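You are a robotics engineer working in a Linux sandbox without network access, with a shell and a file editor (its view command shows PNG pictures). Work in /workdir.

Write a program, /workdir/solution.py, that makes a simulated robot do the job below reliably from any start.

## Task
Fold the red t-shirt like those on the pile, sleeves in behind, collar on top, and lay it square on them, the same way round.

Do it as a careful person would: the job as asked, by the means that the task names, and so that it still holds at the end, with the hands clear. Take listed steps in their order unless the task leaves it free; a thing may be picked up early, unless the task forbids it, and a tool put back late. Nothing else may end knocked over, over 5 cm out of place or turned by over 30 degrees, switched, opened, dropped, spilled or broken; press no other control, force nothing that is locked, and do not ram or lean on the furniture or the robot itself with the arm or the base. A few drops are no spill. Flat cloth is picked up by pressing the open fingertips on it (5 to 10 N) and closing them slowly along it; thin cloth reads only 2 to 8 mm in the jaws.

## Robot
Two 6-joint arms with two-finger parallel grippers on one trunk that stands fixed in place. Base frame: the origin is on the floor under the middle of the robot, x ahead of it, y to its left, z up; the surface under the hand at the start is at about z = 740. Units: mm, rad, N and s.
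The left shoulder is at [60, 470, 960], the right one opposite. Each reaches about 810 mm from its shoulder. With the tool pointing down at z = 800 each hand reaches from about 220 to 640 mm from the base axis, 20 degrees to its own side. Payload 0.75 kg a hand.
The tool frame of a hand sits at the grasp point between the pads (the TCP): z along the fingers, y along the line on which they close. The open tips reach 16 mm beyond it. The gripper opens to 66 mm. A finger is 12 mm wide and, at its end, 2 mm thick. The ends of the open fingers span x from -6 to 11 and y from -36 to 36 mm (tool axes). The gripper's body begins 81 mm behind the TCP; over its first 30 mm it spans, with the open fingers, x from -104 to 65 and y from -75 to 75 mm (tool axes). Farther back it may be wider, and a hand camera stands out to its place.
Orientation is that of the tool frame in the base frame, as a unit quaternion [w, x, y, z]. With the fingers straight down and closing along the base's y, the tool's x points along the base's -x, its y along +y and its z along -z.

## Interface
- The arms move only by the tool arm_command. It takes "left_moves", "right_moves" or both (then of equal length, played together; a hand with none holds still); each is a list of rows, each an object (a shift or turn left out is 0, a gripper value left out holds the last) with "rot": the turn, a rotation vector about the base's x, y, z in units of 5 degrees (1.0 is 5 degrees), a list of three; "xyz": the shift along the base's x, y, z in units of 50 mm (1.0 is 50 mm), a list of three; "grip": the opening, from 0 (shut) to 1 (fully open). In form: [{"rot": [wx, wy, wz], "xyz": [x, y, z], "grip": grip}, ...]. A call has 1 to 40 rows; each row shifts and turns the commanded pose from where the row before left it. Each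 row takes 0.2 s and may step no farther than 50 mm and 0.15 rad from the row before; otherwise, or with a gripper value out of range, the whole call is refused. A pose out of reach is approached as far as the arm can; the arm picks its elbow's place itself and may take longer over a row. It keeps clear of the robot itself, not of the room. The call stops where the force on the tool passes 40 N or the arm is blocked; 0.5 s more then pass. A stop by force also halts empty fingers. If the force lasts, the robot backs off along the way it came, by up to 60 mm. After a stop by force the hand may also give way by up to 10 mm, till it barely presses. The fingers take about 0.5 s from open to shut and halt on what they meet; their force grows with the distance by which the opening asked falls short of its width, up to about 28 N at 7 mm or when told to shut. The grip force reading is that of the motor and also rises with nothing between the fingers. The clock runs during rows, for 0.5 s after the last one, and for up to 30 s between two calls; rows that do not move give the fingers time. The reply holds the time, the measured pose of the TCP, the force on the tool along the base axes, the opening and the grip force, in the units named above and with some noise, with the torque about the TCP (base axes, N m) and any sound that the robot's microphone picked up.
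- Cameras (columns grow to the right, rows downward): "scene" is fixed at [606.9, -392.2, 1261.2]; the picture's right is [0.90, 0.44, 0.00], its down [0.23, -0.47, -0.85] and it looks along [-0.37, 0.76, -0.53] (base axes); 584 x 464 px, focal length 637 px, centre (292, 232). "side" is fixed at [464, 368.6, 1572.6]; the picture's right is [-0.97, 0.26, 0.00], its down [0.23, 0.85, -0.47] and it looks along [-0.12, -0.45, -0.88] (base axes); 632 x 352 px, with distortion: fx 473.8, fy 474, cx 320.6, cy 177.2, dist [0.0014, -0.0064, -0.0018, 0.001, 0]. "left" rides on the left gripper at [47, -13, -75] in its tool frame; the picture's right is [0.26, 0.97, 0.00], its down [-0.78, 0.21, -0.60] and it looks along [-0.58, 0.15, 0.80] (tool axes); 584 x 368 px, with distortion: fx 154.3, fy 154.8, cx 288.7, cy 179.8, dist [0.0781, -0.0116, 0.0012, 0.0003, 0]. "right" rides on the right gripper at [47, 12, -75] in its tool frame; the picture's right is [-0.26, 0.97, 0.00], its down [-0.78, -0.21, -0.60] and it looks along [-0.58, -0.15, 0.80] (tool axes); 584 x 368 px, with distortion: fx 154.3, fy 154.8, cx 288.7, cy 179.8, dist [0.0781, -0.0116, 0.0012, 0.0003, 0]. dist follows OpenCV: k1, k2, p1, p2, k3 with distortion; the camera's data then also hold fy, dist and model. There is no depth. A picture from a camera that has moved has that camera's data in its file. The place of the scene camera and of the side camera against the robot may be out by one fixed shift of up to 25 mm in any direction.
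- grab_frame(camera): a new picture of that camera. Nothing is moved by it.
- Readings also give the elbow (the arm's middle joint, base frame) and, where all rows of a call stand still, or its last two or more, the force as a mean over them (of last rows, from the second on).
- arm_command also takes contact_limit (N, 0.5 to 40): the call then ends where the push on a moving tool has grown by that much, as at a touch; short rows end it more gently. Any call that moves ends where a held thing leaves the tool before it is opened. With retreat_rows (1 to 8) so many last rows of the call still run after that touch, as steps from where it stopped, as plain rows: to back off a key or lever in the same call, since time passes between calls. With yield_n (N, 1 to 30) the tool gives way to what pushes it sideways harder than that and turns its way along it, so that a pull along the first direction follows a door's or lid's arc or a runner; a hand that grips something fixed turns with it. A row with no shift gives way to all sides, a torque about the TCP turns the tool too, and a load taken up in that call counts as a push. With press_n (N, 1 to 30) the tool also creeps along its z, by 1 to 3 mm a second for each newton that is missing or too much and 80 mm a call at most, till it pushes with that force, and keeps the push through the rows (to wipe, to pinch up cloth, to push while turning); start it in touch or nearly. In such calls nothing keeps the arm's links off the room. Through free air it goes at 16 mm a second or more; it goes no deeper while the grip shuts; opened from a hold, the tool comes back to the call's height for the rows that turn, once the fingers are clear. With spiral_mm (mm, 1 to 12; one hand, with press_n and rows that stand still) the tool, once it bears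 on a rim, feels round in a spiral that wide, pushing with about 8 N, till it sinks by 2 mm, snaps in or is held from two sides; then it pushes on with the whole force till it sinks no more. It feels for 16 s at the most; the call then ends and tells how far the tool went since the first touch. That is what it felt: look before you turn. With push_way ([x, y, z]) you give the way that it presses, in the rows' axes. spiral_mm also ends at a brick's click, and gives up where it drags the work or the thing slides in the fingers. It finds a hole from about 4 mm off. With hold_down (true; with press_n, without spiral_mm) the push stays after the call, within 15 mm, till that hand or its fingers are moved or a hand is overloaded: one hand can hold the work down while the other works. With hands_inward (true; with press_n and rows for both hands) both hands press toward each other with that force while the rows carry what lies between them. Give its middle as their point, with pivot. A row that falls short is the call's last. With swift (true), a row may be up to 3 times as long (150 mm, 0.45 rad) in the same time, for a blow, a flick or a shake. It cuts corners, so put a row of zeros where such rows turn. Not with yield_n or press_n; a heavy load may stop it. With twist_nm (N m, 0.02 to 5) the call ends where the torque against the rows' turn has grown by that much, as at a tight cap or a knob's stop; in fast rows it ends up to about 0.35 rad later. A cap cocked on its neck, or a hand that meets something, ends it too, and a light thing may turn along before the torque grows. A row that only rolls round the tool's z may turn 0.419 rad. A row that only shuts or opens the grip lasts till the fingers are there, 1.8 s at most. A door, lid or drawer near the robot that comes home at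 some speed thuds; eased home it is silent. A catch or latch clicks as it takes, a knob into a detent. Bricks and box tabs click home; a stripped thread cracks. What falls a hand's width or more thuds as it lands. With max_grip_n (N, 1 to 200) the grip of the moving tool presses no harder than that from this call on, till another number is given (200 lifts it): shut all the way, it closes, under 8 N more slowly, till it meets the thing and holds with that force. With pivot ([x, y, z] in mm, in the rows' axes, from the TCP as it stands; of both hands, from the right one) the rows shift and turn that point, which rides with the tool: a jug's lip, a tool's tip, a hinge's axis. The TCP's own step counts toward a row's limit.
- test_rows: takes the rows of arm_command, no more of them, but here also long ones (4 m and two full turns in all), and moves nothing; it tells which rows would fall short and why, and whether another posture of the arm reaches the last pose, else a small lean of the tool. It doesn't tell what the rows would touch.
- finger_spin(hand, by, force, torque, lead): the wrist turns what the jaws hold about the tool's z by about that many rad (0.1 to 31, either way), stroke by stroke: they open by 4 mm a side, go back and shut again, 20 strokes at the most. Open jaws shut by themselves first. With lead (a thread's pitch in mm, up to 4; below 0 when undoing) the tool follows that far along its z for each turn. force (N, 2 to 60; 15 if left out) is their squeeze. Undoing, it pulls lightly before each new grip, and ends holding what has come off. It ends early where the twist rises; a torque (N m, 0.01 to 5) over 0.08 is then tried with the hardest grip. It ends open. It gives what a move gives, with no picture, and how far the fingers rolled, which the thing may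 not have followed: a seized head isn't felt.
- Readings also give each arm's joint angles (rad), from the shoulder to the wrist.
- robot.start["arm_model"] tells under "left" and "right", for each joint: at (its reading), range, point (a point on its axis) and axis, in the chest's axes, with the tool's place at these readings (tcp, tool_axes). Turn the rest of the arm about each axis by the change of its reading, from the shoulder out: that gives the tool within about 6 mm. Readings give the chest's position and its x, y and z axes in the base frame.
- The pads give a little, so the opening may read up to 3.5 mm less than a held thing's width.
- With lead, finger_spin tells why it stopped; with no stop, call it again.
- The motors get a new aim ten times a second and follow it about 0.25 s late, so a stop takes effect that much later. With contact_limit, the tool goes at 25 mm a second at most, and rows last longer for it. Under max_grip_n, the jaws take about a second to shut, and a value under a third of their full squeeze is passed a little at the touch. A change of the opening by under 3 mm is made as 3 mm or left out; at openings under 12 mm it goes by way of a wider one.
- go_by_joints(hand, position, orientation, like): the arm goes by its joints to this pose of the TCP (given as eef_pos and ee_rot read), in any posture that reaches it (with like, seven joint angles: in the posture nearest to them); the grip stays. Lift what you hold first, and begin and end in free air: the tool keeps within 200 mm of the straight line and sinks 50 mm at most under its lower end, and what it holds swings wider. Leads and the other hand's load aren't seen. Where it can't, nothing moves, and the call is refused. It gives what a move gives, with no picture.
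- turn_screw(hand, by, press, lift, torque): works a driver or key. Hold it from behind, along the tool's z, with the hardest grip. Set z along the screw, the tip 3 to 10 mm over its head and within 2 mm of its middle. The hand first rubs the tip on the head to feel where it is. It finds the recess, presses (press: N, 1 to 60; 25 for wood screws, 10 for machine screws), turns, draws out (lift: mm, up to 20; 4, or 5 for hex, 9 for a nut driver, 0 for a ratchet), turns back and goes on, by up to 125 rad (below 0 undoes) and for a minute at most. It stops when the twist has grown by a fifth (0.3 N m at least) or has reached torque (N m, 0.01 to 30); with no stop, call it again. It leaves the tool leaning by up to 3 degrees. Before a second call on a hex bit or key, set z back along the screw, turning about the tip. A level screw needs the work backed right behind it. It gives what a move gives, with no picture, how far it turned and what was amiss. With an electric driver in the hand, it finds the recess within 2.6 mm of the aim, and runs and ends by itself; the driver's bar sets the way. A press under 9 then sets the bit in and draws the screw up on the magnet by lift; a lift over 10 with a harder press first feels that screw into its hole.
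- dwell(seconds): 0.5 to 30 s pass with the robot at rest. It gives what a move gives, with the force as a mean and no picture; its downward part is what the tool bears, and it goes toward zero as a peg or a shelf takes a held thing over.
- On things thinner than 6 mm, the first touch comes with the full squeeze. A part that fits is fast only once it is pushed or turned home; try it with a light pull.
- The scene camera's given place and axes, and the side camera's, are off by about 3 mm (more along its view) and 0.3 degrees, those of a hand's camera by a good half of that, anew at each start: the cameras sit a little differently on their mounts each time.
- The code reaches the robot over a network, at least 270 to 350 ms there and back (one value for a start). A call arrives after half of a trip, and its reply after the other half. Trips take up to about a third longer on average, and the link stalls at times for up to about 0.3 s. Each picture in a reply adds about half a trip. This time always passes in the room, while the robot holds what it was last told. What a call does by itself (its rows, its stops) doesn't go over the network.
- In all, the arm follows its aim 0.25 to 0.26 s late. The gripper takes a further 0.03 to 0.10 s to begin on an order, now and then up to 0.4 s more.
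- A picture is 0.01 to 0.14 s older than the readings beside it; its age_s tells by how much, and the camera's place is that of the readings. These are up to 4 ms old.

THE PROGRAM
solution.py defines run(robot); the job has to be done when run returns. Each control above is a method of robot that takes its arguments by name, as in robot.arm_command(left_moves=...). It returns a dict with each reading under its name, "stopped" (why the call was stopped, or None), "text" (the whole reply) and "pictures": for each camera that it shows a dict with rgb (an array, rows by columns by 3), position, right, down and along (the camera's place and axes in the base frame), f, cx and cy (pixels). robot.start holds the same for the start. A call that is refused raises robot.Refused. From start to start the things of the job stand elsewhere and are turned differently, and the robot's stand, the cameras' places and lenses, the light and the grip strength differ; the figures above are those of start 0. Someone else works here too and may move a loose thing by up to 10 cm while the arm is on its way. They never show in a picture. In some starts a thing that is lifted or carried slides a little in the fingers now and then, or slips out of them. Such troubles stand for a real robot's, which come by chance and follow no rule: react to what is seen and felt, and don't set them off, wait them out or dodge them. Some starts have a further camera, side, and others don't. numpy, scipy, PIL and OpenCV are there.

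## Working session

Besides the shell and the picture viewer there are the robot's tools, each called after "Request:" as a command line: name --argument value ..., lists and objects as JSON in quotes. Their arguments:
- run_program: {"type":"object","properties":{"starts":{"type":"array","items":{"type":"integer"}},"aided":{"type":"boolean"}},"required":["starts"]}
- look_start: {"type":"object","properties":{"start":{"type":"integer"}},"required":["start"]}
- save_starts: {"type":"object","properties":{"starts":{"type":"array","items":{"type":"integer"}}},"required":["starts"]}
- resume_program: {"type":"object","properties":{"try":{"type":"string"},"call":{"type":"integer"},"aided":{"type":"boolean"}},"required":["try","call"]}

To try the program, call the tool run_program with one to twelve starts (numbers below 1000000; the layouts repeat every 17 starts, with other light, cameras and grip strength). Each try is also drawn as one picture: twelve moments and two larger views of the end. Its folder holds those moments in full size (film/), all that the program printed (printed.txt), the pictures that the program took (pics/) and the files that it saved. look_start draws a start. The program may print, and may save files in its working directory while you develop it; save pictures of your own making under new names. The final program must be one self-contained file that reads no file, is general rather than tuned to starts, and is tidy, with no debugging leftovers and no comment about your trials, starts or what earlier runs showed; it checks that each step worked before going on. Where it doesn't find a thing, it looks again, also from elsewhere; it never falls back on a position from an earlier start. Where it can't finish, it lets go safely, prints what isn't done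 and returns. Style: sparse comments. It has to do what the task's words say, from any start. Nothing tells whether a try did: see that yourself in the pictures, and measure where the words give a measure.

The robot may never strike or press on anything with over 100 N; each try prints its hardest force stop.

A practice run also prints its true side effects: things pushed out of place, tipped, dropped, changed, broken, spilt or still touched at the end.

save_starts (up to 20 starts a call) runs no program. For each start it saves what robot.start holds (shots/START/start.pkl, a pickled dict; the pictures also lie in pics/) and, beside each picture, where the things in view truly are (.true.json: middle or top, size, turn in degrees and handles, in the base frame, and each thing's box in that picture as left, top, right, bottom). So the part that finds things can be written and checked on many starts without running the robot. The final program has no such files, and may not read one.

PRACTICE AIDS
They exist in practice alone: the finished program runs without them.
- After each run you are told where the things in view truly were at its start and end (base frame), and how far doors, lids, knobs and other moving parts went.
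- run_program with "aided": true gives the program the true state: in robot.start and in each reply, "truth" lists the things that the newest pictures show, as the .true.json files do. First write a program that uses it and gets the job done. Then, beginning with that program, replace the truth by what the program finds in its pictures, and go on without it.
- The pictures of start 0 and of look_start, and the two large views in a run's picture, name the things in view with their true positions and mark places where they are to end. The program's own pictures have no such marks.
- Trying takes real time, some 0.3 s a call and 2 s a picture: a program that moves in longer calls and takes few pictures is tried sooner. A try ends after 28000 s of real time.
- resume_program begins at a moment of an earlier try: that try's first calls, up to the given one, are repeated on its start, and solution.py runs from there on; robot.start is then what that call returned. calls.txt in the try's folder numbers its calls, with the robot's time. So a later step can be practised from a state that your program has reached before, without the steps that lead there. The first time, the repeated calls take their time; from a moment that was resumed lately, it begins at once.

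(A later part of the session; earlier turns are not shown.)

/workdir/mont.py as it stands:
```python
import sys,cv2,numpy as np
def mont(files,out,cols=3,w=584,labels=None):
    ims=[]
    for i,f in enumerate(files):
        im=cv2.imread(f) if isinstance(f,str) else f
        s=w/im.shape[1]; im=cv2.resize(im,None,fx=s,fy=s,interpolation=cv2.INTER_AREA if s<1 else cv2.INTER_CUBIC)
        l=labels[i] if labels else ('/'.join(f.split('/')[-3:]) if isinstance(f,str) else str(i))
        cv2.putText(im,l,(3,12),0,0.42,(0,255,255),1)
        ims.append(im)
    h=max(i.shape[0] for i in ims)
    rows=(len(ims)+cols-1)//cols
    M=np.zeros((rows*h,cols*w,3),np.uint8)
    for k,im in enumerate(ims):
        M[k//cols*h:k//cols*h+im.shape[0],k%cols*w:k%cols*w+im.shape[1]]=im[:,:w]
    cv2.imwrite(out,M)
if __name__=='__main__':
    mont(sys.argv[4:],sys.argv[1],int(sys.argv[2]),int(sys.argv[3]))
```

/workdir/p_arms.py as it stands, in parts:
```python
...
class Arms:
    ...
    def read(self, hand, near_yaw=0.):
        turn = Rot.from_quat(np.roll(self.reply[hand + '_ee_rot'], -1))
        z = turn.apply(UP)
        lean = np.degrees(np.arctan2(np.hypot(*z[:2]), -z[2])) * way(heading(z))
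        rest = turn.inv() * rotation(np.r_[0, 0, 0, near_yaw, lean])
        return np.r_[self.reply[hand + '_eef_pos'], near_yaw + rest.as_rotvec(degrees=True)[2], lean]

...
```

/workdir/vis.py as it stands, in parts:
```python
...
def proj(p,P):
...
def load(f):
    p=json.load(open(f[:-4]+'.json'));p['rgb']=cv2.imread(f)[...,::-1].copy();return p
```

```bash
cd /workdir && cat > endv.py <<'E'
import sys,glob,re,os,cv2,numpy as np
from vis import *
from mont import mont
# endv.py run : close-ups of the last side and scene pictures around the pile
run=int(sys.argv[1]);ims=[];lab=[];N=330
for d in sorted(glob.glob(f'runs/{run:03d}_start*'),key=lambda d:int(d.split('start')[1])):
    L=[l for l in open(d+'/log.txt') if l.startswith('PILE')]
    x,y=[float(t) for t in L[-1].split('[')[1].split(']')[0].split()[:2]]
    for cam in ('left','side','scene'):
        P=sorted(glob.glob(f'{d}/pics/*_{cam}.png'))
        if not P: ims.append(np.zeros((N,N,3),'u1'));lab.append('');continue
        g=P[-1];p=load(g);C=np.array([x,y,785],float);u,v=proj(p,C);R=p['f']*175/np.linalg.norm(C-p['position'])
        M=np.array([[2*R/N,0,u-R],[0,2*R/N,v-R]],float);ims.append(cv2.warpAffine(p['rgb'][...,::-1].copy(),M,(N,N),flags=cv2.INTER_CUBIC|cv2.WARP_INVERSE_MAP));lab.append(d.split('start')[1]+' '+cam)
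mont(ims,'v/a.png',6,N,lab)
E
python3 endv.py 13; ls runs/013_start0 runs/013_start0/film
```

```text
runs/013_start0:
calls.txt
film
film.png
log.txt
m00_f0.png
m01_f0.png
m02_f1.png
m03_f2.png
m04_f2.png
m05_f3.png
m06_end.png
m07_end.png
m08_end.png
pics
printed.txt
solution.py

runs/013_start0/film:
00_0s.png
01_15s.png
02_27s.png
03_50s.png
04_75s.png
05_88s.png
06_108s.png
07_117s.png
08_160s.png
09_182s.png
10_214s.png
11_237s.png
```

View /workdir/v/a.png

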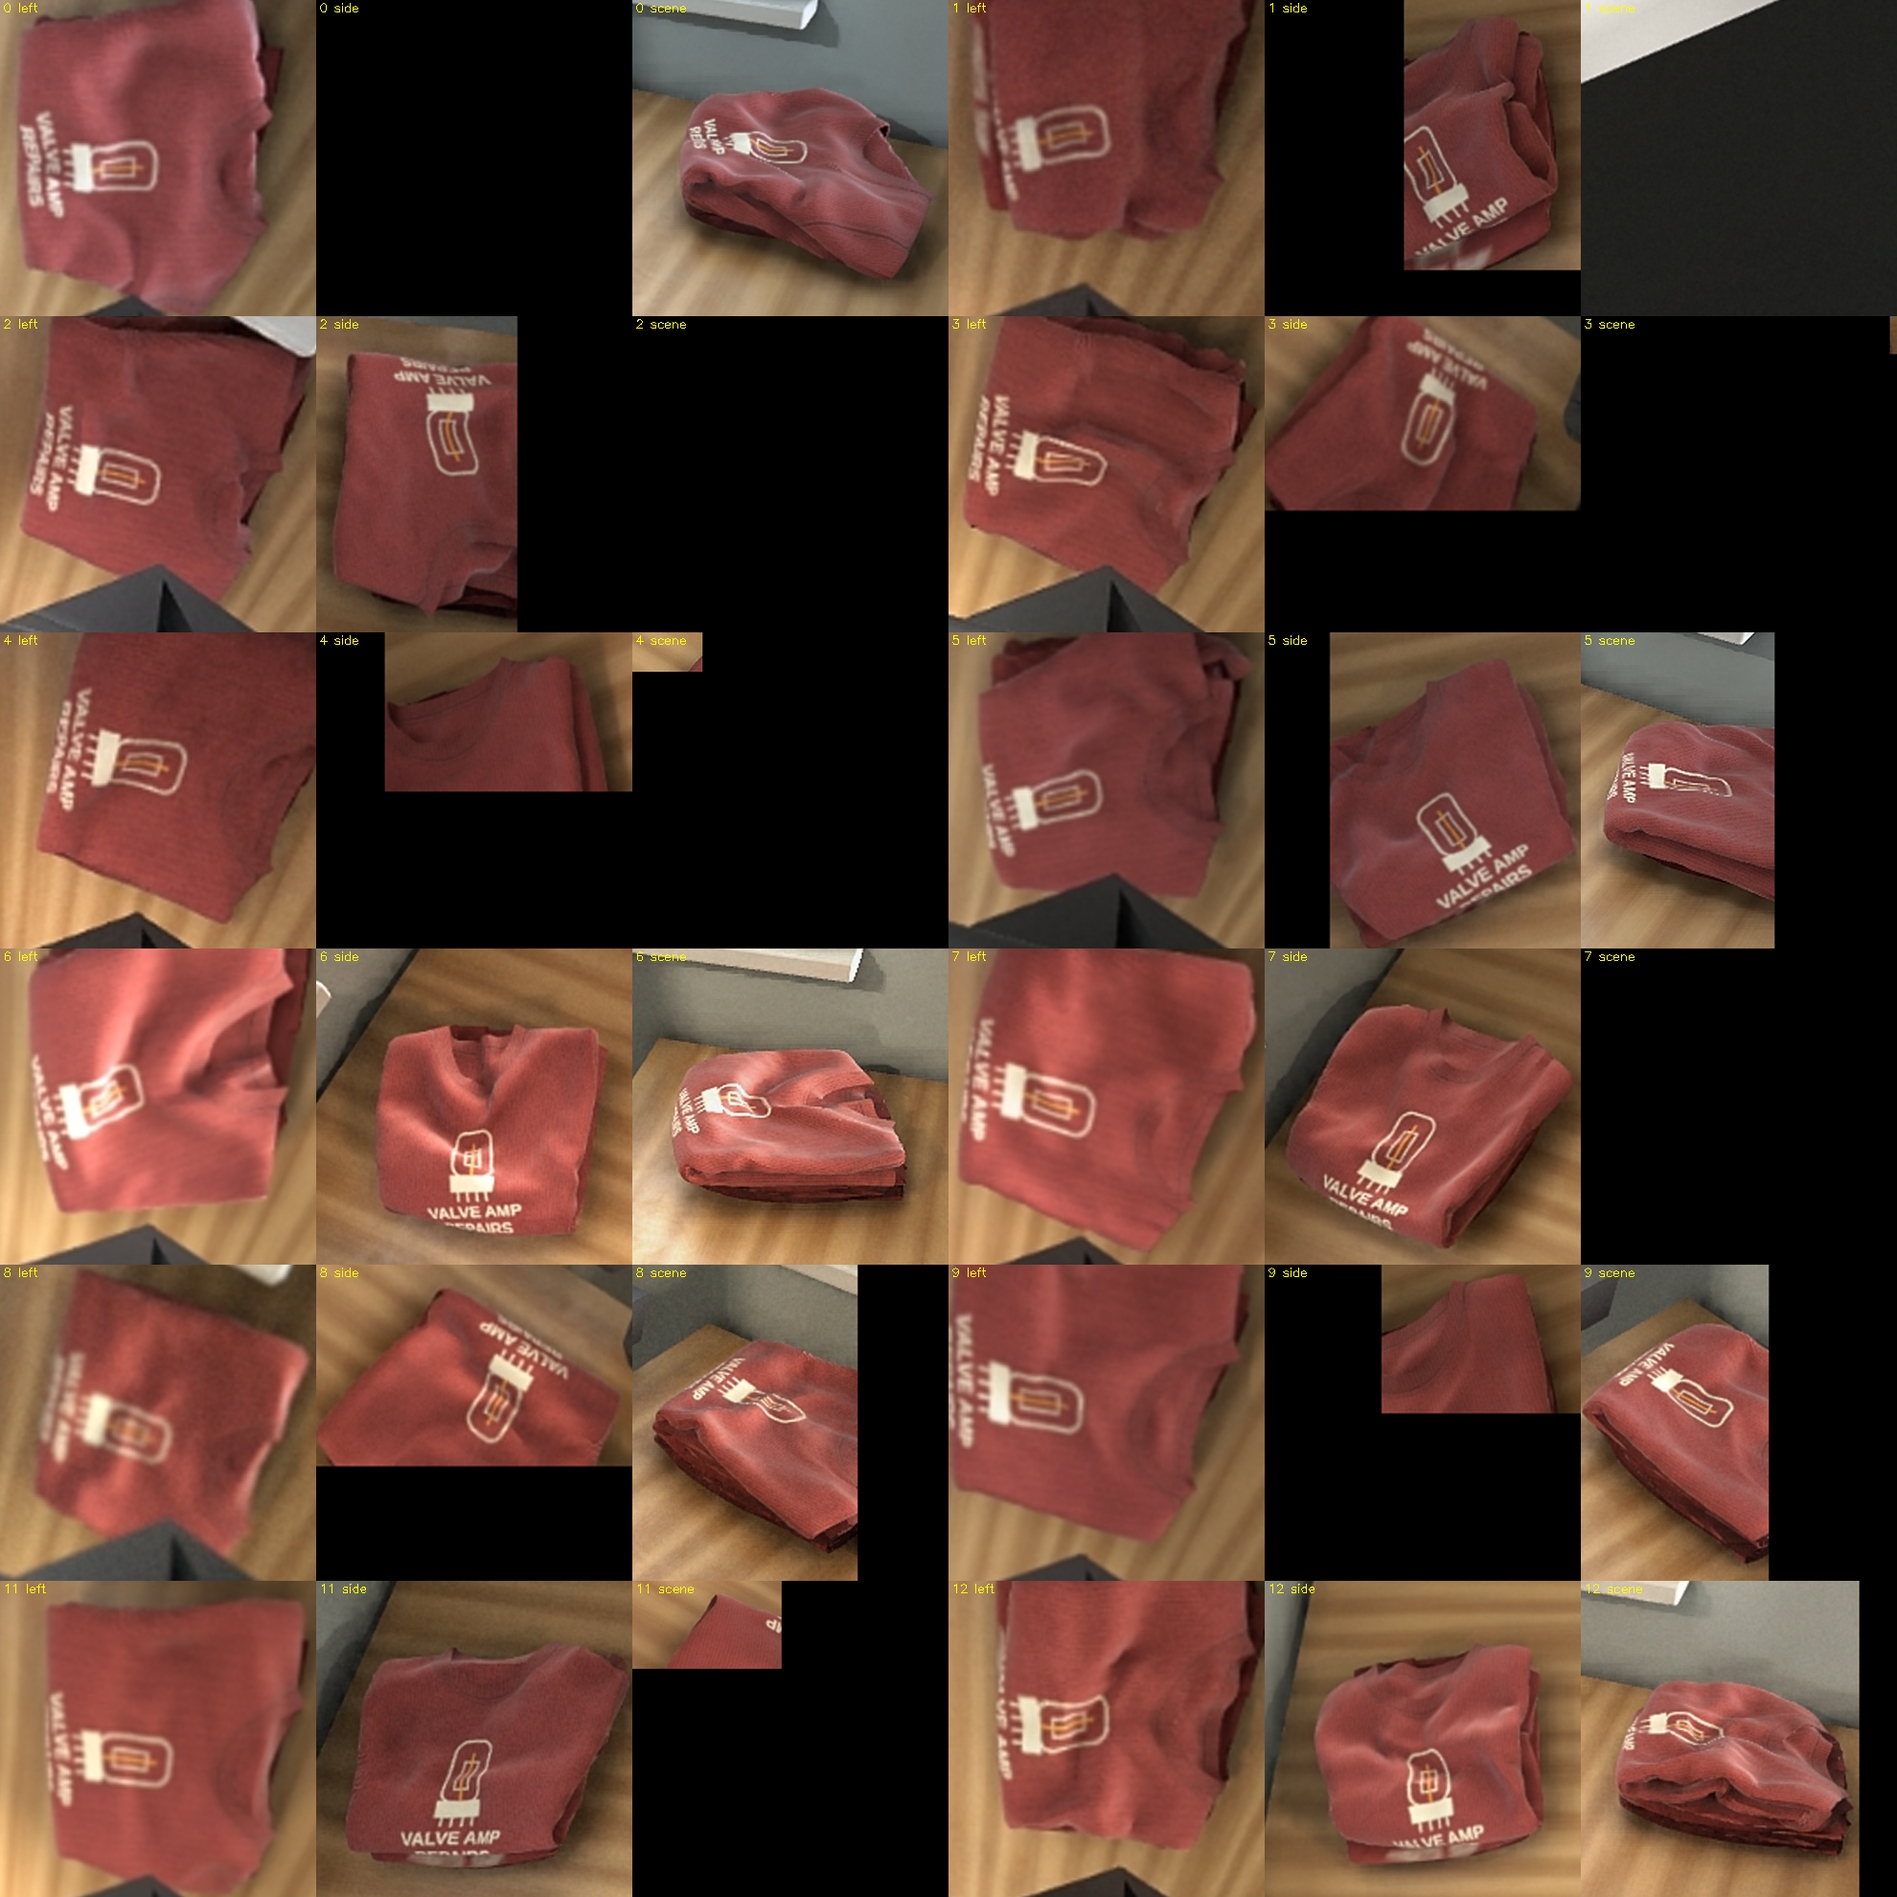

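```bash
cd /workdir && grep -m3 TRUTH runs/013_start4/log.txt | cut -c1-700; cat > oc.py <<'E'
import sys,re,glob,numpy as np
np.set_printoptions(suppress=True,precision=0,linewidth=220)
run=int(sys.argv[1])
for d in sorted(glob.glob(f'runs/{run:03d}_start*'),key=lambda d:int(d.split('start')[1])):
    L=open(d+'/log.txt').read().split('\n');print('==',d.split('start')[1],L[0][:130]);tag=None;fr=None
    for l in L:
        if l.startswith('PILE'): pile=np.array(l.split('[')[1].split(']')[0].split(),float)
        if l.startswith('SHIRT'):
            tag=l[6:13];fr=np.array(l.split('[')[1].split(']')[0].split(),float)
            if int(l.split()[2])<2: tag=None
        if 'trace_end' in l: tag='end    ';fr=np.r_[pile[:2]-125*np.array([np.cos(np.radians(pile[2])),np.sin(np.radians(pile[2]))]),pile[2]]
        if l.startswith('SNAP'): tag=l[5:12].ljust(7)
        if tag and "TRUTH {'name': 'red" in l:
            t=eval(l[8:]);k=[k for k in t if 'own' in k or 'hem' in k][0];c=np.array(t[k],float)
            a=np.radians(fr[2]);R=np.array([[np.cos(a),np.sin(a)],[-np.sin(a),np.cos(a)]])
            o=lambda c:np.c_[(np.array(c)[:,:2]-fr[:2])@R.T,np.array(c)[:,2]-740].round().astype(int).tolist()
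            print('  ',tag,'hemL,hemR,slvR,slvL',o(c),'box',[q[:2] for q in sorted(o(t['corners']))]);tag=None
E
python3 oc.py 13
```

```text
  TRUTH {'name': 'red t-shirt', 'centre': [514.0, 132.0, 742.0], 'corners': [[226.0, 266.0, 742.0], [290.0, -93.0, 743.0], [687.0, -116.0, 743.0], [591.0, 424.0, 743.0]], 'top_z': 747.0, 'own_corners': [[226.0, 266.0, 742.0], [290.0, -93.0, 743.0], [687.0, -116.0, 743.0], [591.0, 424.0, 743.0]], 'lies_open': 1.0, 'neck': [734.0, 171.0, 742.0]}
  TRUTH {'name': 'folded red t-shirt', 'centre': [417.0, 566.0, 771.0], 'yaw': -93.0}
  TRUTH {'name': 'folded red t-shirt', 'centre': [426.0, 566.0, 750.0], 'yaw': -96.0}
== 0 LAYOUT 0 {'nudge': (0, -20)} cams ['scene', 'right', 'left', 'side']
   look 2  hemL,hemR,slvR,slvL [[-231, 19, 1], [-234, -19, 1], [153, 41, 5], [147, -58, 1]] box [[-235, -97], [-234, 91], [229, 98], [231, -96]]
   look 2  hemL,hemR,slvR,slvL [[-221, 20, 2], [-228, -17, 1], [159, 44, 5], [155, -56, 1]] box [[-226, -94], [-226, 95], [228, 104], [236, -93]]
   look 3  hemL,hemR,slvR,slvL [[218, 53, 16], [171, -10, 4], [203, 20, 3], [182, -4, 1]] box [[2, -72], [4, 99], [217, 133], [235, -111]]
   end     hemL,hemR,slvR,slvL [[205, 44, 53], [197, -120, 27], [213, -114, 17], [191, -3, 42]] box [[17, -105], [29, 88], [212, -173], [230, 50]]
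   end     hemL,hemR,slvR,slvL [[204, 40, 52], [199, -120, 21], [216, -112, 14], [191, -8, 42]] box [[15, -109], [27, 84], [199, 113], [214, -171]]
   end     hemL,hemR,slvR,slvL [[205, 46, 51], [200, -119, 27], [216, -110, 18], [193, 0, 42]] box [[11, -94], [24, 88], [202, 111], [211, -168]]
== 1 LAYOUT 1 {'scoop': (55, 45, 68, 25), 'end': 58, 'nudge': (20, 0)} cams ['scene', 'right', 'left', 'side']
   look 2  hemL,hemR,slvR,slvL [[-243, 36, 2], [-234, -3, 2], [160, 34, 5], [132, -31, 1]] box [[-240, 99], [-236, -88], [226, 90], [229, -96]]
   look 2  hemL,hemR,slvR,slvL [[-229, 33, 2], [-224, -5, 2], [171, 42, 6], [146, -25, 1]] box [[-227, 100], [-220, -90], [235, 99], [240, -88]]
   look 3  hemL,hemR,slvR,slvL [[243, 44, 5], [239, -20, 12], [201, 48, 11], [156, -25, 18]] box [[16, -75], [19, 96], [234, 98], [238, -94]]
   end     hemL,hemR,slvR,slvL [[216, 63, 49], [235, -50, 47], [173, 66, 57], [144, -42, 56]] box [[29, 62], [48, -114], [205, 107], [233, -89]]
   end     hemL,hemR,slvR,slvL [[220, 64, 47], [238, -50, 47], [176, 66, 57], [152, -43, 59]] box [[35, 61], [52, -112], [199, 114], [241, -83]]
== 2 LAYOUT 2 {'scoop': (55, 40, 52, 34), 'end': 70, 'pats': (55, 0, -55)} cams ['scene', 'right', 'left', 'side']
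   look 2  hemL,hemR,slvR,slvL [[-237, 50, 2], [-234, -10, 2], [150, -27, 11], [146, -2, 11]] box [[-237, 103], [-228, -94], [222, 102], [239, -85]]
   look 2  hemL,hemR,slvR,slvL [[-223, 54, 2], [-225, -10, 2], [162, -22, 8], [158, 0, 10]] box [[-222, 106], [-213, -93], [235, 104], [246, -84]]
   look 3  hemL,hemR,slvR,slvL [[247, 131, 8], [230, -19, 16], [213, 0, 13], [174, 1, 19]] box [[16, -82], [37, 95], [247, 131], [248, -108]]
   end     hemL,hemR,slvR,slvL [[232, 121, 24], [230, -60, 53], [209, -29, 47], [169, -9, 47]] box [[7, -100], [17, 84], [232, 121], [233, -136]]
== 3 LAYOUT 3 {'scoop': (60, 36, 58, 32), 'end': 68, 'nudge': (0, 20)} cams ['scene', 'right', 'left', 'side']
   look 2  hemL,hemR,slvR,slvL [[-237, 44, 2], [-231, -20, 1], [158, 17, 5], [144, -53, 1]] box [[-234, 96], [-229, -91], [224, 98], [243, -76]]
   look 2  hemL,hemR,slvR,slvL [[-224, 52, 2], [-220, -14, 2], [169, 23, 5], [153, -46, 1]] box [[-220, 104], [-217, -85], [232, 103], [247, -77]]
   look 3  hemL,hemR,slvR,slvL [[248, 140, 10], [239, -33, 11], [214, 25, 9], [168, -25, 8]] box [[17, -83], [23, 93], [242, -114], [248, 140]]
   end     hemL,hemR,slvR,slvL [[178, 109, 43], [227, -62, 50], [199, 5, 48], [154, -38, 47]] box [[5, -109], [9, 71], [202, 110], [233, -130]]
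   end     hemL,hemR,slvR,slvL [[178, 109, 43], [227, -60, 49], [199, 10, 50], [155, -27, 47]] box [[8, -106], [8, 72], [202, 110], [222, -127]]
== 4 LAYOUT 4 {'carry': 0, 'pats': (55, 0, -55)} cams ['scene', 'right', 'left', 'side']
   look 2  hemL,hemR,slvR,slvL [[-244, 66, 2], [-230, -4, 1], [159, 35, 4], [132, -62, 1]] box [[-234, 116], [-232, -93], [232, 91], [233, -90]]
   look 2  hemL,hemR,slvR,slvL [[-239, 54, 2], [-231, -6, 2], [159, 37, 5], [131, -60, 1]] box [[-231, 110], [-230, -90], [228, 98], [232, -90]]
   look 3  hemL,hemR,slvR,slvL [[233, 102, 7], [225, -25, 7], [180, 42, 14], [169, -24, 19]] box [[2, -84], [13, 98], [223, 116], [228, -104]]
   end     hemL,hemR,slvR,slvL [[217, 85, 47], [224, -58, 46], [180, 31, 49], [157, -21, 47]] box [[6, -99], [24, 88], [207, 120], [215, -115]]
== 5 LAYOUT 5 {'scoop': (55, 45, 68, 25), 'end': 58, 'carry': 0} cams ['scene', 'right', 'left', 'side']
   look 2  hemL,hemR,slvR,slvL [[-236, 31, 2], [-234, -12, 2], [159, -33, 9], [138, -17, 11]] box [[-238, 96], [-232, -91], [227, -92], [227, 98]]
   look 2  hemL,hemR,slvR,slvL [[-233, 37, 2], [-232, -12, 1], [161, -35, 9], [139, -22, 10]] box [[-232, 102], [-228, -90], [226, -96], [230, 95]]
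   look 3  hemL,hemR,slvR,slvL [[258, 97, 13], [229, -47, 9], [195, -36, 11], [172, -20, 5]] box [[9, -89], [14, 84], [234, -101], [258, 97]]
   end     hemL,hemR,slvR,slvL [[235, 85, 52], [223, -71, 49], [190, -59, 50], [172, -8, 47]] box [[4, -113], [9, 63], [227, -127], [235, 85]]
   end     hemL,hemR,slvR,slvL [[235, 85, 52], [223, -71, 49], [190, -59, 50], [172, -8, 47]] box [[4, -113], [9, 63], [227, -127], [235, 85]]
   end     hemL,hemR,slvR,slvL [[236, 87, 50], [223, -71, 49], [190, -59, 50], [176, -3, 47]] box [[4, -110], [8, 62], [226, -124], [240, 87]]
== 6 LAYOUT 6 {'high': 125, 'nudge': (-20, 0)} cams ['scene', 'right', 'left', 'side']
   look 2  hemL,hemR,slvR,slvL [[-239, 48, 2], [-231, -27, 2], [152, -39, 10], [133, -27, 11]] box [[-235, 98], [-234, -89], [225, 94], [226, -94]]
   look 2  hemL,hemR,slvR,slvL [[-230, 49, 2], [-221, -32, 2], [160, -37, 9], [141, -25, 10]] box [[-224, 98], [-218, -90], [233, -90], [233, 97]]
   look 3  hemL,hemR,slvR,slvL [[240, 69, 7], [225, -18, 14], [194, 19, 5], [167, 21, 4]] box [[12, -82], [22, 92], [230, 111], [236, -101]]
   end     hemL,hemR,slvR,slvL [[218, 78, 44], [225, -48, 47], [188, -3, 47], [155, 24, 46]] box [[12, -111], [28, 76], [201, 121], [233, -124]]
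   end     hemL,hemR,slvR,slvL [[214, 77, 46], [217, -42, 48], [175, -2, 47], [136, 25, 46]] box [[3, -114], [15, 77], [194, 113], [215, -116]]
== 7 LAYOUT 7 {'scoop': (55, 45, 68, 25), 'end': 58, 'high': 125, 'pats': (55, 0, -55)} cams ['scene', 'right', 'left', 'side']
   look 2  hemL,hemR,slvR,slvL [[-240, 42, 2], [-237, -9, 1], [150, 43, 5], [139, -60, 1]] box [[-241, 107], [-238, -90], [224, 103], [229, -90]]
   look 2  hemL,hemR,slvR,slvL [[-233, 33, 2], [-231, -12, 1], [153, 41, 5], [144, -61, 1]] box [[-238, 96], [-229, -92], [225, 102], [233, -90]]
   look 3  hemL,hemR,slvR,slvL [[241, 74, 6], [228, -17, 15], [180, 34, 14], [168, -32, 12]] box [[7, -88], [12, 96], [227, -111], [230, 108]]
   end     hemL,hemR,slvR,slvL [[227, 75, 49], [227, -51, 51], [180, 25, 48], [164, -24, 47]] box [[2, -104], [16, 86], [209, 116], [219, -121]]
== 8 LAYOUT 8 {'carry': 30, 'xspeed': 200} cams ['scene', 'right', 'left', 'side']
   look 2  hemL,hemR,slvR,slvL [[-235, 32, 2], [-233, -23, 2], [154, 34, 4], [136, -38, 1]] box [[-232, 94], [-230, -95], [229, 99], [233, -98]]
   look 2  hemL,hemR,slvR,slvL [[-232, 32, 2], [-232, -25, 2], [155, 30, 5], [137, -43, 1]] box [[-229, 93], [-228, -94], [229, -108], [229, 93]]
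   look 3  hemL,hemR,slvR,slvL [[-32, 37, 2], [-34, -20, 2], [352, 33, 4], [335, -40, 1]] box [[-30, -89], [-28, 98], [426, 97], [428, -103]]
   look 2  hemL,hemR,slvR,slvL [[-230, 34, 2], [-231, -23, 2], [155, 31, 4], [138, -42, 1]] box [[-228, -91], [-225, 95], [229, 95], [231, -106]]
   look 3  hemL,hemR,slvR,slvL [[-33, 37, 2], [-33, -21, 2], [350, 38, 4], [333, -35, 1]] box [[-31, -89], [-30, 98], [422, 103], [427, -97]]
   look 2  hemL,hemR,slvR,slvL [[-227, 36, 2], [-228, -22, 2], [156, 32, 4], [139, -41, 1]] box [[-226, -91], [-223, 96], [229, 97], [232, -104]]
   look 3  hemL,hemR,slvR,slvL [[-39, 40, 2], [-38, -21, 2], [341, 37, 5], [325, -35, 1]] box [[-35, -90], [-35, 101], [416, 101], [417, -99]]
   look 2  hemL,hemR,slvR,slvL [[-226, 37, 2], [-225, -24, 2], [154, 34, 5], [137, -38, 1]] box [[-223, -92], [-223, 98], [228, 98], [229, -103]]
   look 3  hemL,hemR,slvR,slvL [[239, 71, 8], [239, -25, 7], [188, 9, 8], [162, -22, 9]] box [[9, 106], [10, -82], [223, -119], [230, 114]]
   end     hemL,hemR,slvR,slvL [[210, 66, 43], [249, -48, 45], [206, -3, 51], [172, -22, 48]] box [[14, 103], [28, -96], [225, 115], [228, -127]]
== 9 LAYOUT 9 {'scoop': (55, 40, 52, 34), 'end': 70, 'high': 125, 'carry': 0, 'xspeed': 310} cams ['scene', 'right', 'left', 'side']
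   look 2  hemL,hemR,slvR,slvL [[-239, 40, 2], [-233, -5, 1], [152, 38, 13], [113, 4, 1]] box [[-238, 104], [-236, -87], [226, 98], [230, -91]]
   look 2  hemL,hemR,slvR,slvL [[-232, 40, 2], [-229, -7, 1], [155, 40, 13], [123, 6, 1]] box [[-232, -86], [-229, 104], [231, 99], [234, -90]]
   look 3  hemL,hemR,slvR,slvL [[236, 69, 7], [236, -22, 5], [179, 44, 11], [169, 21, 6]] box [[10, -79], [17, 106], [228, 123], [232, -102]]
   end     hemL,hemR,slvR,slvL [[220, 78, 50], [239, -29, 46], [169, 35, 51], [163, 19, 47]] box [[7, 89], [19, -108], [196, 125], [235, -108]]
== 11 LAYOUT 11 {'scoop': (60, 36, 58, 32), 'end': 68, 'high': 170, 'prows': 20} cams ['scene', 'right', 'left', 'side']
   look 2  hemL,hemR,slvR,slvL [[-240, 41, 2], [-234, -15, 1], [147, 42, 5], [135, -32, 1]] box [[-239, 106], [-236, -88], [221, 102], [229, -93]]
   look 2  hemL,hemR,slvR,slvL [[-232, 40, 2], [-228, -15, 1], [152, 44, 5], [141, -35, 1]] box [[-232, 104], [-227, -88], [225, 103], [237, -92]]
   look 3  hemL,hemR,slvR,slvL [[240, 38, 13], [247, -53, 7], [180, 39, 15], [155, -15, 6]] box [[11, 102], [18, -89], [228, -113], [242, 95]]
   end     hemL,hemR,slvR,slvL [[205, 41, 43], [246, -125, 14], [202, -58, 51], [160, -22, 47]] box [[19, -100], [21, 98], [218, 112], [246, -125]]
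== 12 LAYOUT 12 {'scoop': (55, 45, 68, 25), 'end': 58, 'carry': 30, 'prows': 7} cams ['scene', 'right', 'left', 'side']
   look 2  hemL,hemR,slvR,slvL [[-235, 16, 2], [-229, -27, 2], [157, 28, 5], [132, -42, 1]] box [[-237, 91], [-236, -87], [229, -89], [234, 93]]
   look 2  hemL,hemR,slvR,slvL [[-232, 13, 2], [-227, -33, 2], [154, 23, 5], [128, -45, 1]] box [[-235, 89], [-231, -90], [225, -91], [228, 87]]
   look 3  hemL,hemR,slvR,slvL [[233, 24, 3], [231, -31, 5], [185, 20, 17], [171, -28, 9]] box [[18, -94], [19, 91], [231, -105], [232, 106]]
   end     hemL,hemR,slvR,slvL [[214, 35, 44], [203, -67, 43], [165, 29, 60], [155, -24, 47]] box [[19, -106], [33, 79], [199, 112], [208, -109]]
```

```bash
cd /workdir && grep -v TRUTH runs/013_start8/log.txt | sed -n '28,62p' | cut -c1-260; for s in 0 1 2 3 4 5 6 7 8 9 11 12; do echo $s $(grep -E '^  (pinch|fold_side|fold_across|scoop|lay_on)' runs/013_start$s/log.txt | awk '{n=$1; s=""; for(i=1;i<=NF;i++) if($i=="w") s=s "/" $(i+1); if(s !~ /46|58|66|45\.|57\.|65\./) printf "%s%s ", substr(n,length(n)-1), s}'); done
```

```text
  pinch        t=70.8 real=815  | l [495.7 285.5 758.8] e[ 4.2 -1.9  0.9] Fz 9.6 w 3.5 32.9 | r [ 505.6 -129.5  758.3] e[3.6 2.7 0.9] Fz 9.0 w 2.7 32.8
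  fold_side    t=73.4 real=854  | l [361.1 288.  928.5] e[ 5.7 -2.4 -9.5] Fz -0.6 w 3.5 33.2 | r [ 371.4 -141.5  918. ] e[  6.1   2.1 -20. ] Fz -0.8 w 2.7 32.5
  fold_side    t=76.1 real=890  | l [491.  290.4 768.5] e[ 0.7 -3.1 -7.5] Fz 0.3 w 3.5 33.0 | r [ 498.2 -137.   768.5] e[-2.   3.5 -7.5] Fz 1.1 w 2.7 32.7
  let_go       t=77.8 real=921  | l [491.4 291.4 769. ] e[ 1.1 -2.1 -8. ] Fz 0.3 w 26.5 0.0 | r [ 500.3 -138.9  768.8] e[ 0.1  1.6 -8.2] Fz 0.8 w 25.7 0.0
  let_go       t=79.4 real=947  | l [488.7 292.8 823.1] e[ -1.6  -0.7 -23.9] Fz -1.9 w 26.5 0.1 | r [ 496.4 -142.6  814.5] e[ -3.8  -2.1 -32.5] Fz -2.9 w 25.7 0.1
  shoot        t=82.8 real=957  | l [ 440.8  417.7 1111.9] e[ 10.8  -2.3 -18.1] Fz -3.5 w 0.0 23.8 | r [ 410.1 -247.8 1113.8] e[ 10.1   2.2 -16.2] Fz -2.9 w 0.0 25.6
SHIRT look 2 [420.2  75.4  92.3   3.8  92.   98.1 100.9  92.9  90.8  96.2] [0.99, 0.97, 0.0]  table [ 186.2  877.4 -197.2  745.1   -0.2]
  slide        t=90.3 real=969  | l [415.9 195.8 824.9] e[ 0.4  0.5 -5.1] Fz 1.0 w 33.1 0.0 | r [429.  -44.6 824.7] e[ 4.1 -0.1 -5.3] Fz 1.4 w 33.1 0.0
  gone 95 49811
  slide        t=92.7 real=990  | l [424.5 189.1 762.8] e[ 9.  -6.2 12.8] Fz 21.1 w 32.8 0.1 | r [431.7 -41.4 758.3] e[6.8 3.1 8.3] Fz 14.5 w 33.1 0.1
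  slide        t=96.8 real=1098  | l [587.8  66.  766.8] e[ 3.2 15.7 16.8] Fz 7.1 w 32.8 0.2 | r [353.   52.2 758.7] e[  7.6 -17.5   8.7] Fz 11.1 w 33.1 0.3
  slide        t=98.6 real=1126  | l [578.3  71.6 816.2] e[ -6.3  21.3 -23.8] Fz -3.0 w 33.1 0.0 | r [343.1  50.5 810.1] e[ -2.3 -19.2 -29.9] Fz -2.9 w 33.1 0.0
  shoot        t=104.3 real=1131  | l [ 437.8  435.2 1129.4] e[ 7.8 15.2 -0.6] Fz -3.5 w 0.0 25.3 | r [ 406.4 -260.  1119.3] e[  6.4 -10.  -10.7] Fz -2.2 w 0.0 26.0
SHIRT look 2 [470.8  65.3   4.    5.8  94.4  94.6  98.2  88.6  92.   99.7] [0.98, 0.97, 0.0]  table [ 186.2  877.4 -197.2  745.1   -0.2]
  pinch        t=112.8 real=1145  | l [471.9 129.5 834.4] e[ 0.5 15.   9.4] Fz 1.0 w 57.7 0.1 | r [477.6   5.7 824.3] e[ -0.4 -13.2  -0.7] Fz 2.3 w 58.1 0.0
  gone 123 44903
  pinch        t=114.8 real=1151  | l [472.4 128.5 769.7] e[ 1.  14.  19.7] Fz 1.6 w 57.7 0.1 | r [478.4   5.  780.5] e[  0.4 -13.9  30.5] Fz 1.5 w 58.1 0.0
  pinch        t=117.1 real=1181  | l [475.7 127.  763.6] e[ 4.3 12.5 16.8] Fz 9.5 w 47.2 0.1 | r [476.6   2.8 761.9] e[ -1.4 -16.1  15.1] Fz 2.4 w 47.2 0.0
  fold_across  t=121.8 real=1205  | l [298.1 105.5 803.6] e[ 3.1 14.6 11.6] Fz 1.5 w 47.2 0.0 | r [294.3 -23.1 815.7] e[ -0.7 -12.2  23.7] Fz 2.2 w 47.2 0.0
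  let_go       t=123.5 real=1207  | l [297.1 106.1 802.4] e[ 2.1 15.2  9.4] Fz 0.0 w 26.1 0.0 | r [293.9 -23.7 814.1] e[ -1.1 -12.8  21.1] Fz 1.6 w 26.1 0.0
  let_go       t=125.1 real=1209  | l [293.7 111.5 857.6] e[-1.3 20.6 -5.4] Fz -3.9 w 26.1 0.1 | r [291.6 -28.1 860.4] e[ -3.4 -17.2  -2.6] Fz -2.6 w 26.1 0.0
  shoot        t=131.8 real=1219  | l [ 435.   433.2 1137.2] e[ 5.  13.2  7.2] Fz -4.5 w 0.0 23.2 | r [ 400.5 -262.3 1148.8] e[  0.5 -12.3  18.8] Fz -3.3 w 0.0 25.8
SHIRT look 3 [273.   47.6   4.1 216.5  88.4  88.4  89.8  84.   87.4  90.1] [1.0, 1.0, 122.5]  table [ 186.2  877.4 -197.2  745.1   -0.2]
SHIRT look 2 [469.5  64.1   4.1   8.   97.1  97.3  98.9  87.4  92.6  99.7] [0.98, 0.97, 0.0]  table [ 186.2  877.4 -197.2  745.1   -0.2]
  pinch        t=140.9 real=1236  | l [470.  132.1 832.4] e[ 0.2 16.4  7.4] Fz 0.7 w 58.1 0.0 | r [477.7   1.8 841.3] e[  0.9 -15.4  16.3] Fz 1.4 w 58.1 0.1
  gone 128 45025
  pinch        t=143.1 real=1246  | l [473.7 129.2 764. ] e[ 3.9 13.5 14. ] Fz 8.7 w 57.7 0.2 | r [477.1   2.2 768.7] e[  0.3 -15.   18.7] Fz 1.2 w 58.1 0.2
  pinch        t=149.5 real=1328  | l [474.8 129.  763.6] e[ 5.  13.3 16.8] Fz 8.7 w 53.0 0.1 | r [475.7   2.8 761.4] e[ -1.1 -14.4  14.6] Fz 4.7 w 53.0 0.1
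  fold_across  t=154.2 real=1356  | l [299.  106.2 806.8] e[ 4.  13.8 14.8] Fz 2.2 w 53.0 0.1 | r [295.  -25.9 805.9] e[  0.  -13.5  13.9] Fz 2.5 w 53.0 0.0
  let_go       t=155.9 real=1358  | l [298.1 106.9 804.7] e[ 3.1 14.5 11.7] Fz 1.6 w 26.1 0.0 | r [294.8 -26.2 805.4] e[ -0.2 -13.8  12.4] Fz 0.7 w 26.1 0.1
  let_go       t=157.6 real=1360  | l [294.7 112.3 857.4] e[-0.3 19.9 -5.6] Fz -3.5 w 26.1 0.1 | r [291.4 -31.8 855.6] e[ -3.6 -19.4  -7.4] Fz -3.2 w 26.1 0.1
  shoot        t=164.3 real=1370  | l [ 434.4  433.6 1138.1] e[ 4.4 13.6  8.1] Fz -4.9 w 0.0 24.8 | r [ 401.3 -262.4 1142.7] e[  1.3 -12.4  12.7] Fz -2.3 w 0.0 24.9
SHIRT look 3 [275.1  48.5   3.2 215.5  88.1  90.4  92.3  83.6  87.9  89.3] [1.0, 1.0, 123.0]  table [ 186.2  877.4 -197.2  745.1   -0.2]
SHIRT look 2 [468.9  63.5   3.8  10.   97.3  98.2 101.1  86.9  94.6  97.4] [0.98, 0.97, 0.0]  table [ 186.2  877.4 -197.2  745.1   -0.2]
  pinch        t=173.5 real=1386  | l [470.8 132.4 832.9] e[ 1.3 16.4  7.9] Fz 1.3 w 58.5 0.1 | r [478.6  -0.4 837. ] e[  2.5 -15.4  12. ] Fz 2.0 w 57.7 0.0
0 ch/3.3/4.0 de/3.3/4.0 de/3.3/4.0 ch/5.0/3.0 de/5.0/3.0 de/5.0/3.0 ch/6.9/3.3 ch/11.9 ch/26.1 ch/7.9 ss/6.3/6.9 op/5.9 le/5.6 le/5.6 le/36.3
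1 ch/3.6/3.6 de/3.6/3.6 de/3.6/3.6 ch/3.2/3.0 de/3.0/2.8 de/3.0/3.0 ch/13.4/10.8 ch/5.2/6.0 ss/5.0/5.6 op/8.8 le/8.4 le/8.4 le/35.6
2 ch/3.4/3.1 de/3.4/3.1 de/3.4/3.1 ch/4.8/5.0 ch/3.4/3.1 de/3.4/3.1 de/3.4/3.1 ch/3.4/6.7 ch/12.3 ch/26.3 ch/6.4 ss/4.8/5.3 op/6.4 le/6.4 le/6.4 le/32.2
3 ch/3.0/3.4 de/3.0/3.4 de/3.0/3.4 ch/11.4/11.8 ch/3.0/4.2 de/3.0/4.2 de/3.0/4.2 ch/3.0/5.3 ch/12.2 ch/25.8 ch/6.1 ss/4.9/5.3 op/6.1 le/6.1 le/6.1 le/34.6
4 ch/2.9/3.2 de/2.9/3.2 de/2.9/3.2 ch/4.0/4.0 de/3.6/4.0 de/3.6/4.0 ch/7.2/6.8 ss/6.5/6.1 op/8.3 le/7.6 le/7.6 le/35.6
5 ch/3.1/3.4 de/3.1/3.4 de/3.1/3.4 ch/3.8/5.5 ch/4.8/3.1 de/4.6/3.1 de/4.6/3.1 ch/3.3/6.5 ch/12.0 ch/25.9 ch/6.3 ss/5.2/5.2 op/6.3 le/6.0 le/6.1 le/35.9
6 ch/3.1/3.1 de/3.1/3.1 de/3.1/3.1 ch/4.9/5.2 ch/3.1/3.8 de/3.1/3.8 de/3.1/3.8 ch/4.5/5.6 ss/4.2/5.2 op/5.9 le/5.9 le/5.9 le/35.7
7 ch/3.5/3.5 de/3.1/3.1 de/3.1/3.1 ch/5.1/3.1 de/4.3/3.1 de/4.3/3.1 ch/6.2/5.9 ss/5.1/5.1 op/7.4 le/7.4 le/7.0 le/35.9
8 ch/11.7/11.3 ch/3.1/2.7 de/3.1/2.7 de/3.1/2.7 ch/4.7/5.1 ch/3.5/2.7 de/3.5/2.7 de/3.5/2.7 ch/47.2/47.2 ss/47.2/47.2 ch/53.0/53.0 ss/53.0/53.0 ch/52.3/52.3 ss/52.6/52.3 ch/6.2/5.5 ss/5.5/5.1 op/7.0 le/7.0 le/7.0 le/35.5
9 ch/4.3/3.3 de/4.0/3.3 de/4.2/3.1 ch/3.8/3.9 de/3.8/3.8 de/3.8/3.8 ch/7.3/7.3 ss/6.8/4.5 op/7.0 le/7.0 le/7.0 le/36.1
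11 ch/5.6/3.8 ch/3.4/3.2 de/3.4/3.1 de/3.4/3.1 ch/3.8/3.2 de/3.6/3.1 de/3.6/3.1 ch/7.6/6.8 ss/7.0/6.1 op/7.2 le/7.2 le/7.4 le/36.4
12 ch/6.9/3.3 de/3.0/3.3 de/3.0/3.3 ch/3.0/3.0 de/3.0/3.0 de/3.0/3.0 ch/6.0/6.3 ss/5.7/6.0 op/7.8 le/7.8 le/7.5 le/36.0
```

```bash
cd /workdir && sed -n '60,72p' runs/013_start8/calls.txt | cut -c1-500; for s in 0 1 2 3 4 5 6 7 8 9 11 12; do echo "== $s"; grep -B1 -m1 -E '^  fold_across' runs/013_start$s/log.txt | cut -c1-200;  grep -E '^  (scoop|lay_on)' runs/013_start$s/log.txt | cut -c1-120 | sed -n '4p;6p'; done
```

```text
60 114.8 s arm_command
61 117.1 s arm_command
62 121.8 s arm_command
63 123.5 s arm_command
64 125.1 s arm_command
65 131.8 s arm_command
66 132.1 s grab_frame
67 132.7 s grab_frame
68 133.2 s grab_frame
69 134.0 s grab_frame
70 134.7 s grab_frame
71 140.9 s arm_command
72 141.3 s grab_frame
== 0
  pinch        t=144.5 real=1665  | r [465.7  13.  767.3] e[-0.5 -1.4 20.5] Fz 9.9 w 7.9 8.2
  fold_across  t=148.7 real=1747  | l [297.2  91.4 799.9] e[2.2 3.4 7.9] Fz 2.4 w 6.3 8.9 | r [298.  -14.3 809.5] e[ 3.  -6.3 17.5] Fz 2.5 w 6.9 5.4
  scoop        t=177.4 real=1896  | l [394.8  92.3 775.8] e[-3.7  4.   0.8] Fz 2.5 w 5.9 21.8
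  lay_on_pile  t=184.8 real=1980  | l [447.5 615.  828.8] e[-0.2 -2.9  8.8] Fz 7.4 w 5.6 21.3
== 1
  pinch        t=122.7 real=1197  | l [466.4 107.3 751.4] e[ 2.6 -2.6  0.9] Fz 7.7 w 5.2 33.3 | r [459.1  27.8 757.7] e[3.4 3.9 0.6] Fz 8.8 w 6.0 22.8
  fold_across  t=126.9 real=1283  | l [301.9  81.9 791. ] e[ 6.9 -3.4 -1. ] Fz 1.8 w 5.0 33.5 | r [298.9  -3.7 787.8] e[ 3.9  1.6 -4.2] Fz 1.5 w 5.6 21.1
  scoop        t=155.9 real=1449  | l [406.5  73.8 766.9] e[  1.2   1.8 -11.1] Fz 2.0 w 8.8 23.7
  lay_on_pile  t=163.1 real=1587  | l [409.7 615.  834.5] e[14.9 -8.6 14.5] Fz 30.1 w 8.4 22.3
== 2
  pinch        t=148.2 real=1665  | l [461.  125.8 757.8] e[ 3.4 14.  11. ] Fz 8.8 w 6.4 16.0
  fold_across  t=152.6 real=1750  | l [299.2 101.9 799.8] e[ 4.2 15.4  7.8] Fz 0.5 w 4.8 33.5 | r [295.1 -17.1 807.3] e[  0.1 -10.6  15.3] Fz 1.8 w 5.3 32.6
  scoop        t=182.4 real=1882  | l [386.4 126.8 771.4] e[  0.   16.4 -15.6] Fz -2.5 w 6.4 21.5
  lay_on_pile  t=189.5 real=1967  | l [378.1 656.6 823. ] e[ 7.9 10.9  3.2] Fz 15.4 w 6.4 21.9
== 3
  pinch        t=152.3 real=1878  | l [459.9 119.4 757.5] e[ 1.  11.6 10.7] Fz 9.3 w 6.1 13.1
  fold_across  t=156.5 real=1945  | l [295.8 101.5 801.1] e[ 0.8 14.2  9.1] Fz -0.5 w 4.9 33.2 | r [296.9 -18.5 805.1] e[  1.9 -11.2  13.1] Fz 1.8 w 5.3 32.7
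  scoop        t=191.0 real=2073  | l [379.1 131.6 779.4] e[-3.7 16.6 -4.5] Fz 1.1 w 6.1 21.2
  lay_on_pile  t=197.9 real=2125  | l [415.  647.2 825.1] e[ 0.6 10.6  5.2] Fz 10.5 w 6.1 20.7
== 4
  pinch        t=125.6 real=1315  | l [467.4 113.7 760.5] e[ 1.7  0.7 13.7] Fz 7.3 w 7.2 15.7 | r [463.2  24.4 760.7] e[ 0.8  0.7 13.9] Fz 8.1 w 6.8 11.2
  fold_across  t=129.9 real=1427  | l [295.2  88.5 803.1] e[ 0.2  0.8 11.1] Fz 3.1 w 6.5 12.1 | r [295.3  -8.5 804.3] e[ 0.3 -0.8 12.3] Fz 1.1 w 6.1 8.6
  scoop        t=158.8 real=1590  | l [406.3  99.9 765.4] e[-1.2  5.  -9.6] Fz 2.1 w 8.3 25.4
  lay_on_pile  t=165.7 real=1725  | l [434.9 632.7 823.8] e[ 4.5 -3.1  3.9] Fz 20.7 w 7.6 22.6
== 5
  pinch        t=155.7 real=1755  | l [467.  130.5 755.2] e[ 2.4 15.1  8.4] Fz 9.1 w 6.3 16.8
  fold_across  t=160.1 real=1852  | l [299.5 102.5 798.8] e[ 4.5 16.2  6.8] Fz 0.5 w 5.2 32.3 | r [292.1 -21.6 804.7] e[ -2.9 -15.3  12.7] Fz 1.3 w 5.2 32.6
  scoop        t=196.0 real=2015  | l [386.1 109.7 767.9] e[ -1.9  19.  -10.1] Fz 1.3 w 6.3 27.1
  lay_on_pile  t=203.9 real=2088  | l [489.3 620.2 814.1] e[ 1.2 11.1 -5.9] Fz 3.7 w 6.1 26.7
== 6
  pinch        t=122.4 real=1370  | l [471.8 110.4 755.2] e[ 5.2 -0.4  8.4] Fz 7.9 w 4.5 33.2 | r [469.7  15.  761. ] e[ 1.6 -4.7 14.2] Fz 13.2 w 5.6 32.8
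  fold_across  t=126.8 real=1470  | l [300.2  89.2 797.1] e[5.2 0.7 5.1] Fz 1.3 w 4.2 33.2 | r [294.6 -14.2 800.3] e[-0.4 -5.7  8.3] Fz 2.3 w 5.2 33.1
  scoop        t=160.1 real=1676  | l [405.  102.2 764.8] e[  2.7   5.7 -10.2] Fz 3.2 w 5.9 27.6
  lay_on_pile  t=166.9 real=1807  | l [392.3 605.9 817.1] e[ 8.3 -2.2 -2.9] Fz 6.1 w 5.9 26.9
== 7
  pinch        t=121.5 real=1291  | l [470.5 109.9 760.1] e[ 0.7  0.4 13.3] Fz 8.7 w 6.2 19.7 | r [465.3  22.3 759.5] e[-0.1  4.2 12.7] Fz 7.5 w 5.9 18.1
  fold_across  t=125.7 real=1404  | l [295.1  90.8 803.8] e[ 0.1  2.  11.8] Fz 2.6 w 5.1 32.8 | r [293.2  -6.5 801.1] e[-1.8  2.3  9.1] Fz 1.1 w 5.1 33.0
  scoop        t=155.9 real=1578  | l [399.3  95.8 777.6] e[-2.1  5.2 -0.4] Fz 2.5 w 7.4 29.3
  lay_on_pile  t=162.8 real=1715  | l [463.5 629.7 823.2] e[ 0.5 -1.2  3.2] Fz 1.4 w 7.0 28.6
== 8
  pinch        t=117.1 real=1181  | l [475.7 127.  763.6] e[ 4.3 12.5 16.8] Fz 9.5 w 47.2 0.1 | r [476.6   2.8 761.9] e[ -1.4 -16.1  15.1] Fz 2.4 w 47.2 0.0
  fold_across  t=121.8 real=1205  | l [298.1 105.5 803.6] e[ 3.1 14.6 11.6] Fz 1.5 w 47.2 0.0 | r [294.3 -23.1 815.7] e[ -0.7 -12.2  23.7] Fz 2.2 w 47.2 0.0
  scoop        t=260.4 real=2060  | l [391.7 117.  775.4] e[ 4.9 14.7  0.4] Fz 1.9 w 7.0 9.4
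  lay_on_pile  t=267.6 real=2123  | l [412.1 635.7 825.5] e[7.8 9.2 5.5] Fz 2.2 w 7.0 8.9
== 9
  pinch        t=130.1 real=1388  | l [476.6 106.5 755.3] e[ 2.8 -2.5  8.5] Fz 8.6 w 7.3 9.5 | r [468.8  16.7 756.8] e[ 1.2  0.8 10. ] Fz 7.2 w 7.3 9.2
  fold_across  t=133.9 real=1472  | l [296.   89.  800.8] e[ 1.  -0.6  8.8] Fz 2.3 w 6.8 8.2 | r [297.2 -12.7 797.7] e[ 2.2 -3.1  5.7] Fz 2.6 w 4.5 24.2
  scoop        t=163.4 real=1619  | l [395.8 103.9 777.8] e[-2.2  1.5 -9.2] Fz -2.7 w 7.0 17.0
  lay_on_pile  t=170.4 real=1753  | l [392.7 621.6 828.5] e[ 0.8 -5.1  8.5] Fz 14.4 w 7.0 16.4
== 11
  pinch        t=129.0 real=1320  | l [478.2 114.8 763.5] e[ 6.9 -1.1 18.3] Fz 8.8 w 7.6 13.3 | r [474.1  22.7 756.1] e[ 5.3  1.6 10.9] Fz 8.4 w 6.8 11.6
  fold_across  t=133.2 real=1423  | l [300.7  90.2 806. ] e[ 5.7 -0.2 14. ] Fz 2.2 w 7.0 11.8 | r [297.6 -10.2 798.3] e[2.6 0.2 6.3] Fz 1.6 w 6.1 9.1
  scoop        t=168.6 real=1648  | l [399.8 106.1 784.6] e[3.8 3.7 0.7] Fz 2.1 w 7.2 7.8
  lay_on_pile  t=175.8 real=1762  | l [418.5 619.2 826.1] e[ 6.9 -0.9  6.1] Fz 7.4 w 7.4 7.8
== 12
  pinch        t=117.6 real=1154  | l [476.2 105.5 756.9] e[ 2.5 -2.3  9.1] Fz 8.7 w 6.0 22.9 | r [474.4  16.7 755.5] e[-1.4  1.4  7.7] Fz 7.8 w 6.3 19.1
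  fold_across  t=121.9 real=1243  | l [295.7  87.5 799.5] e[ 0.7 -1.7  7.5] Fz 2.1 w 5.7 22.1 | r [291.4  -7.4 798.2] e[-3.6  1.8  6.2] Fz 2.8 w 6.0 17.6
  scoop        t=157.6 real=1524  | l [401.2  89.7 766.3] e[ -2.    2.5 -11.7] Fz 2.5 w 7.8 23.4
  lay_on_pile  t=165.2 real=1668  | l [531.9 607.4 813. ] e[ 1.1 -6.2 -7. ] Fz 4.8 w 7.5 21.6
```

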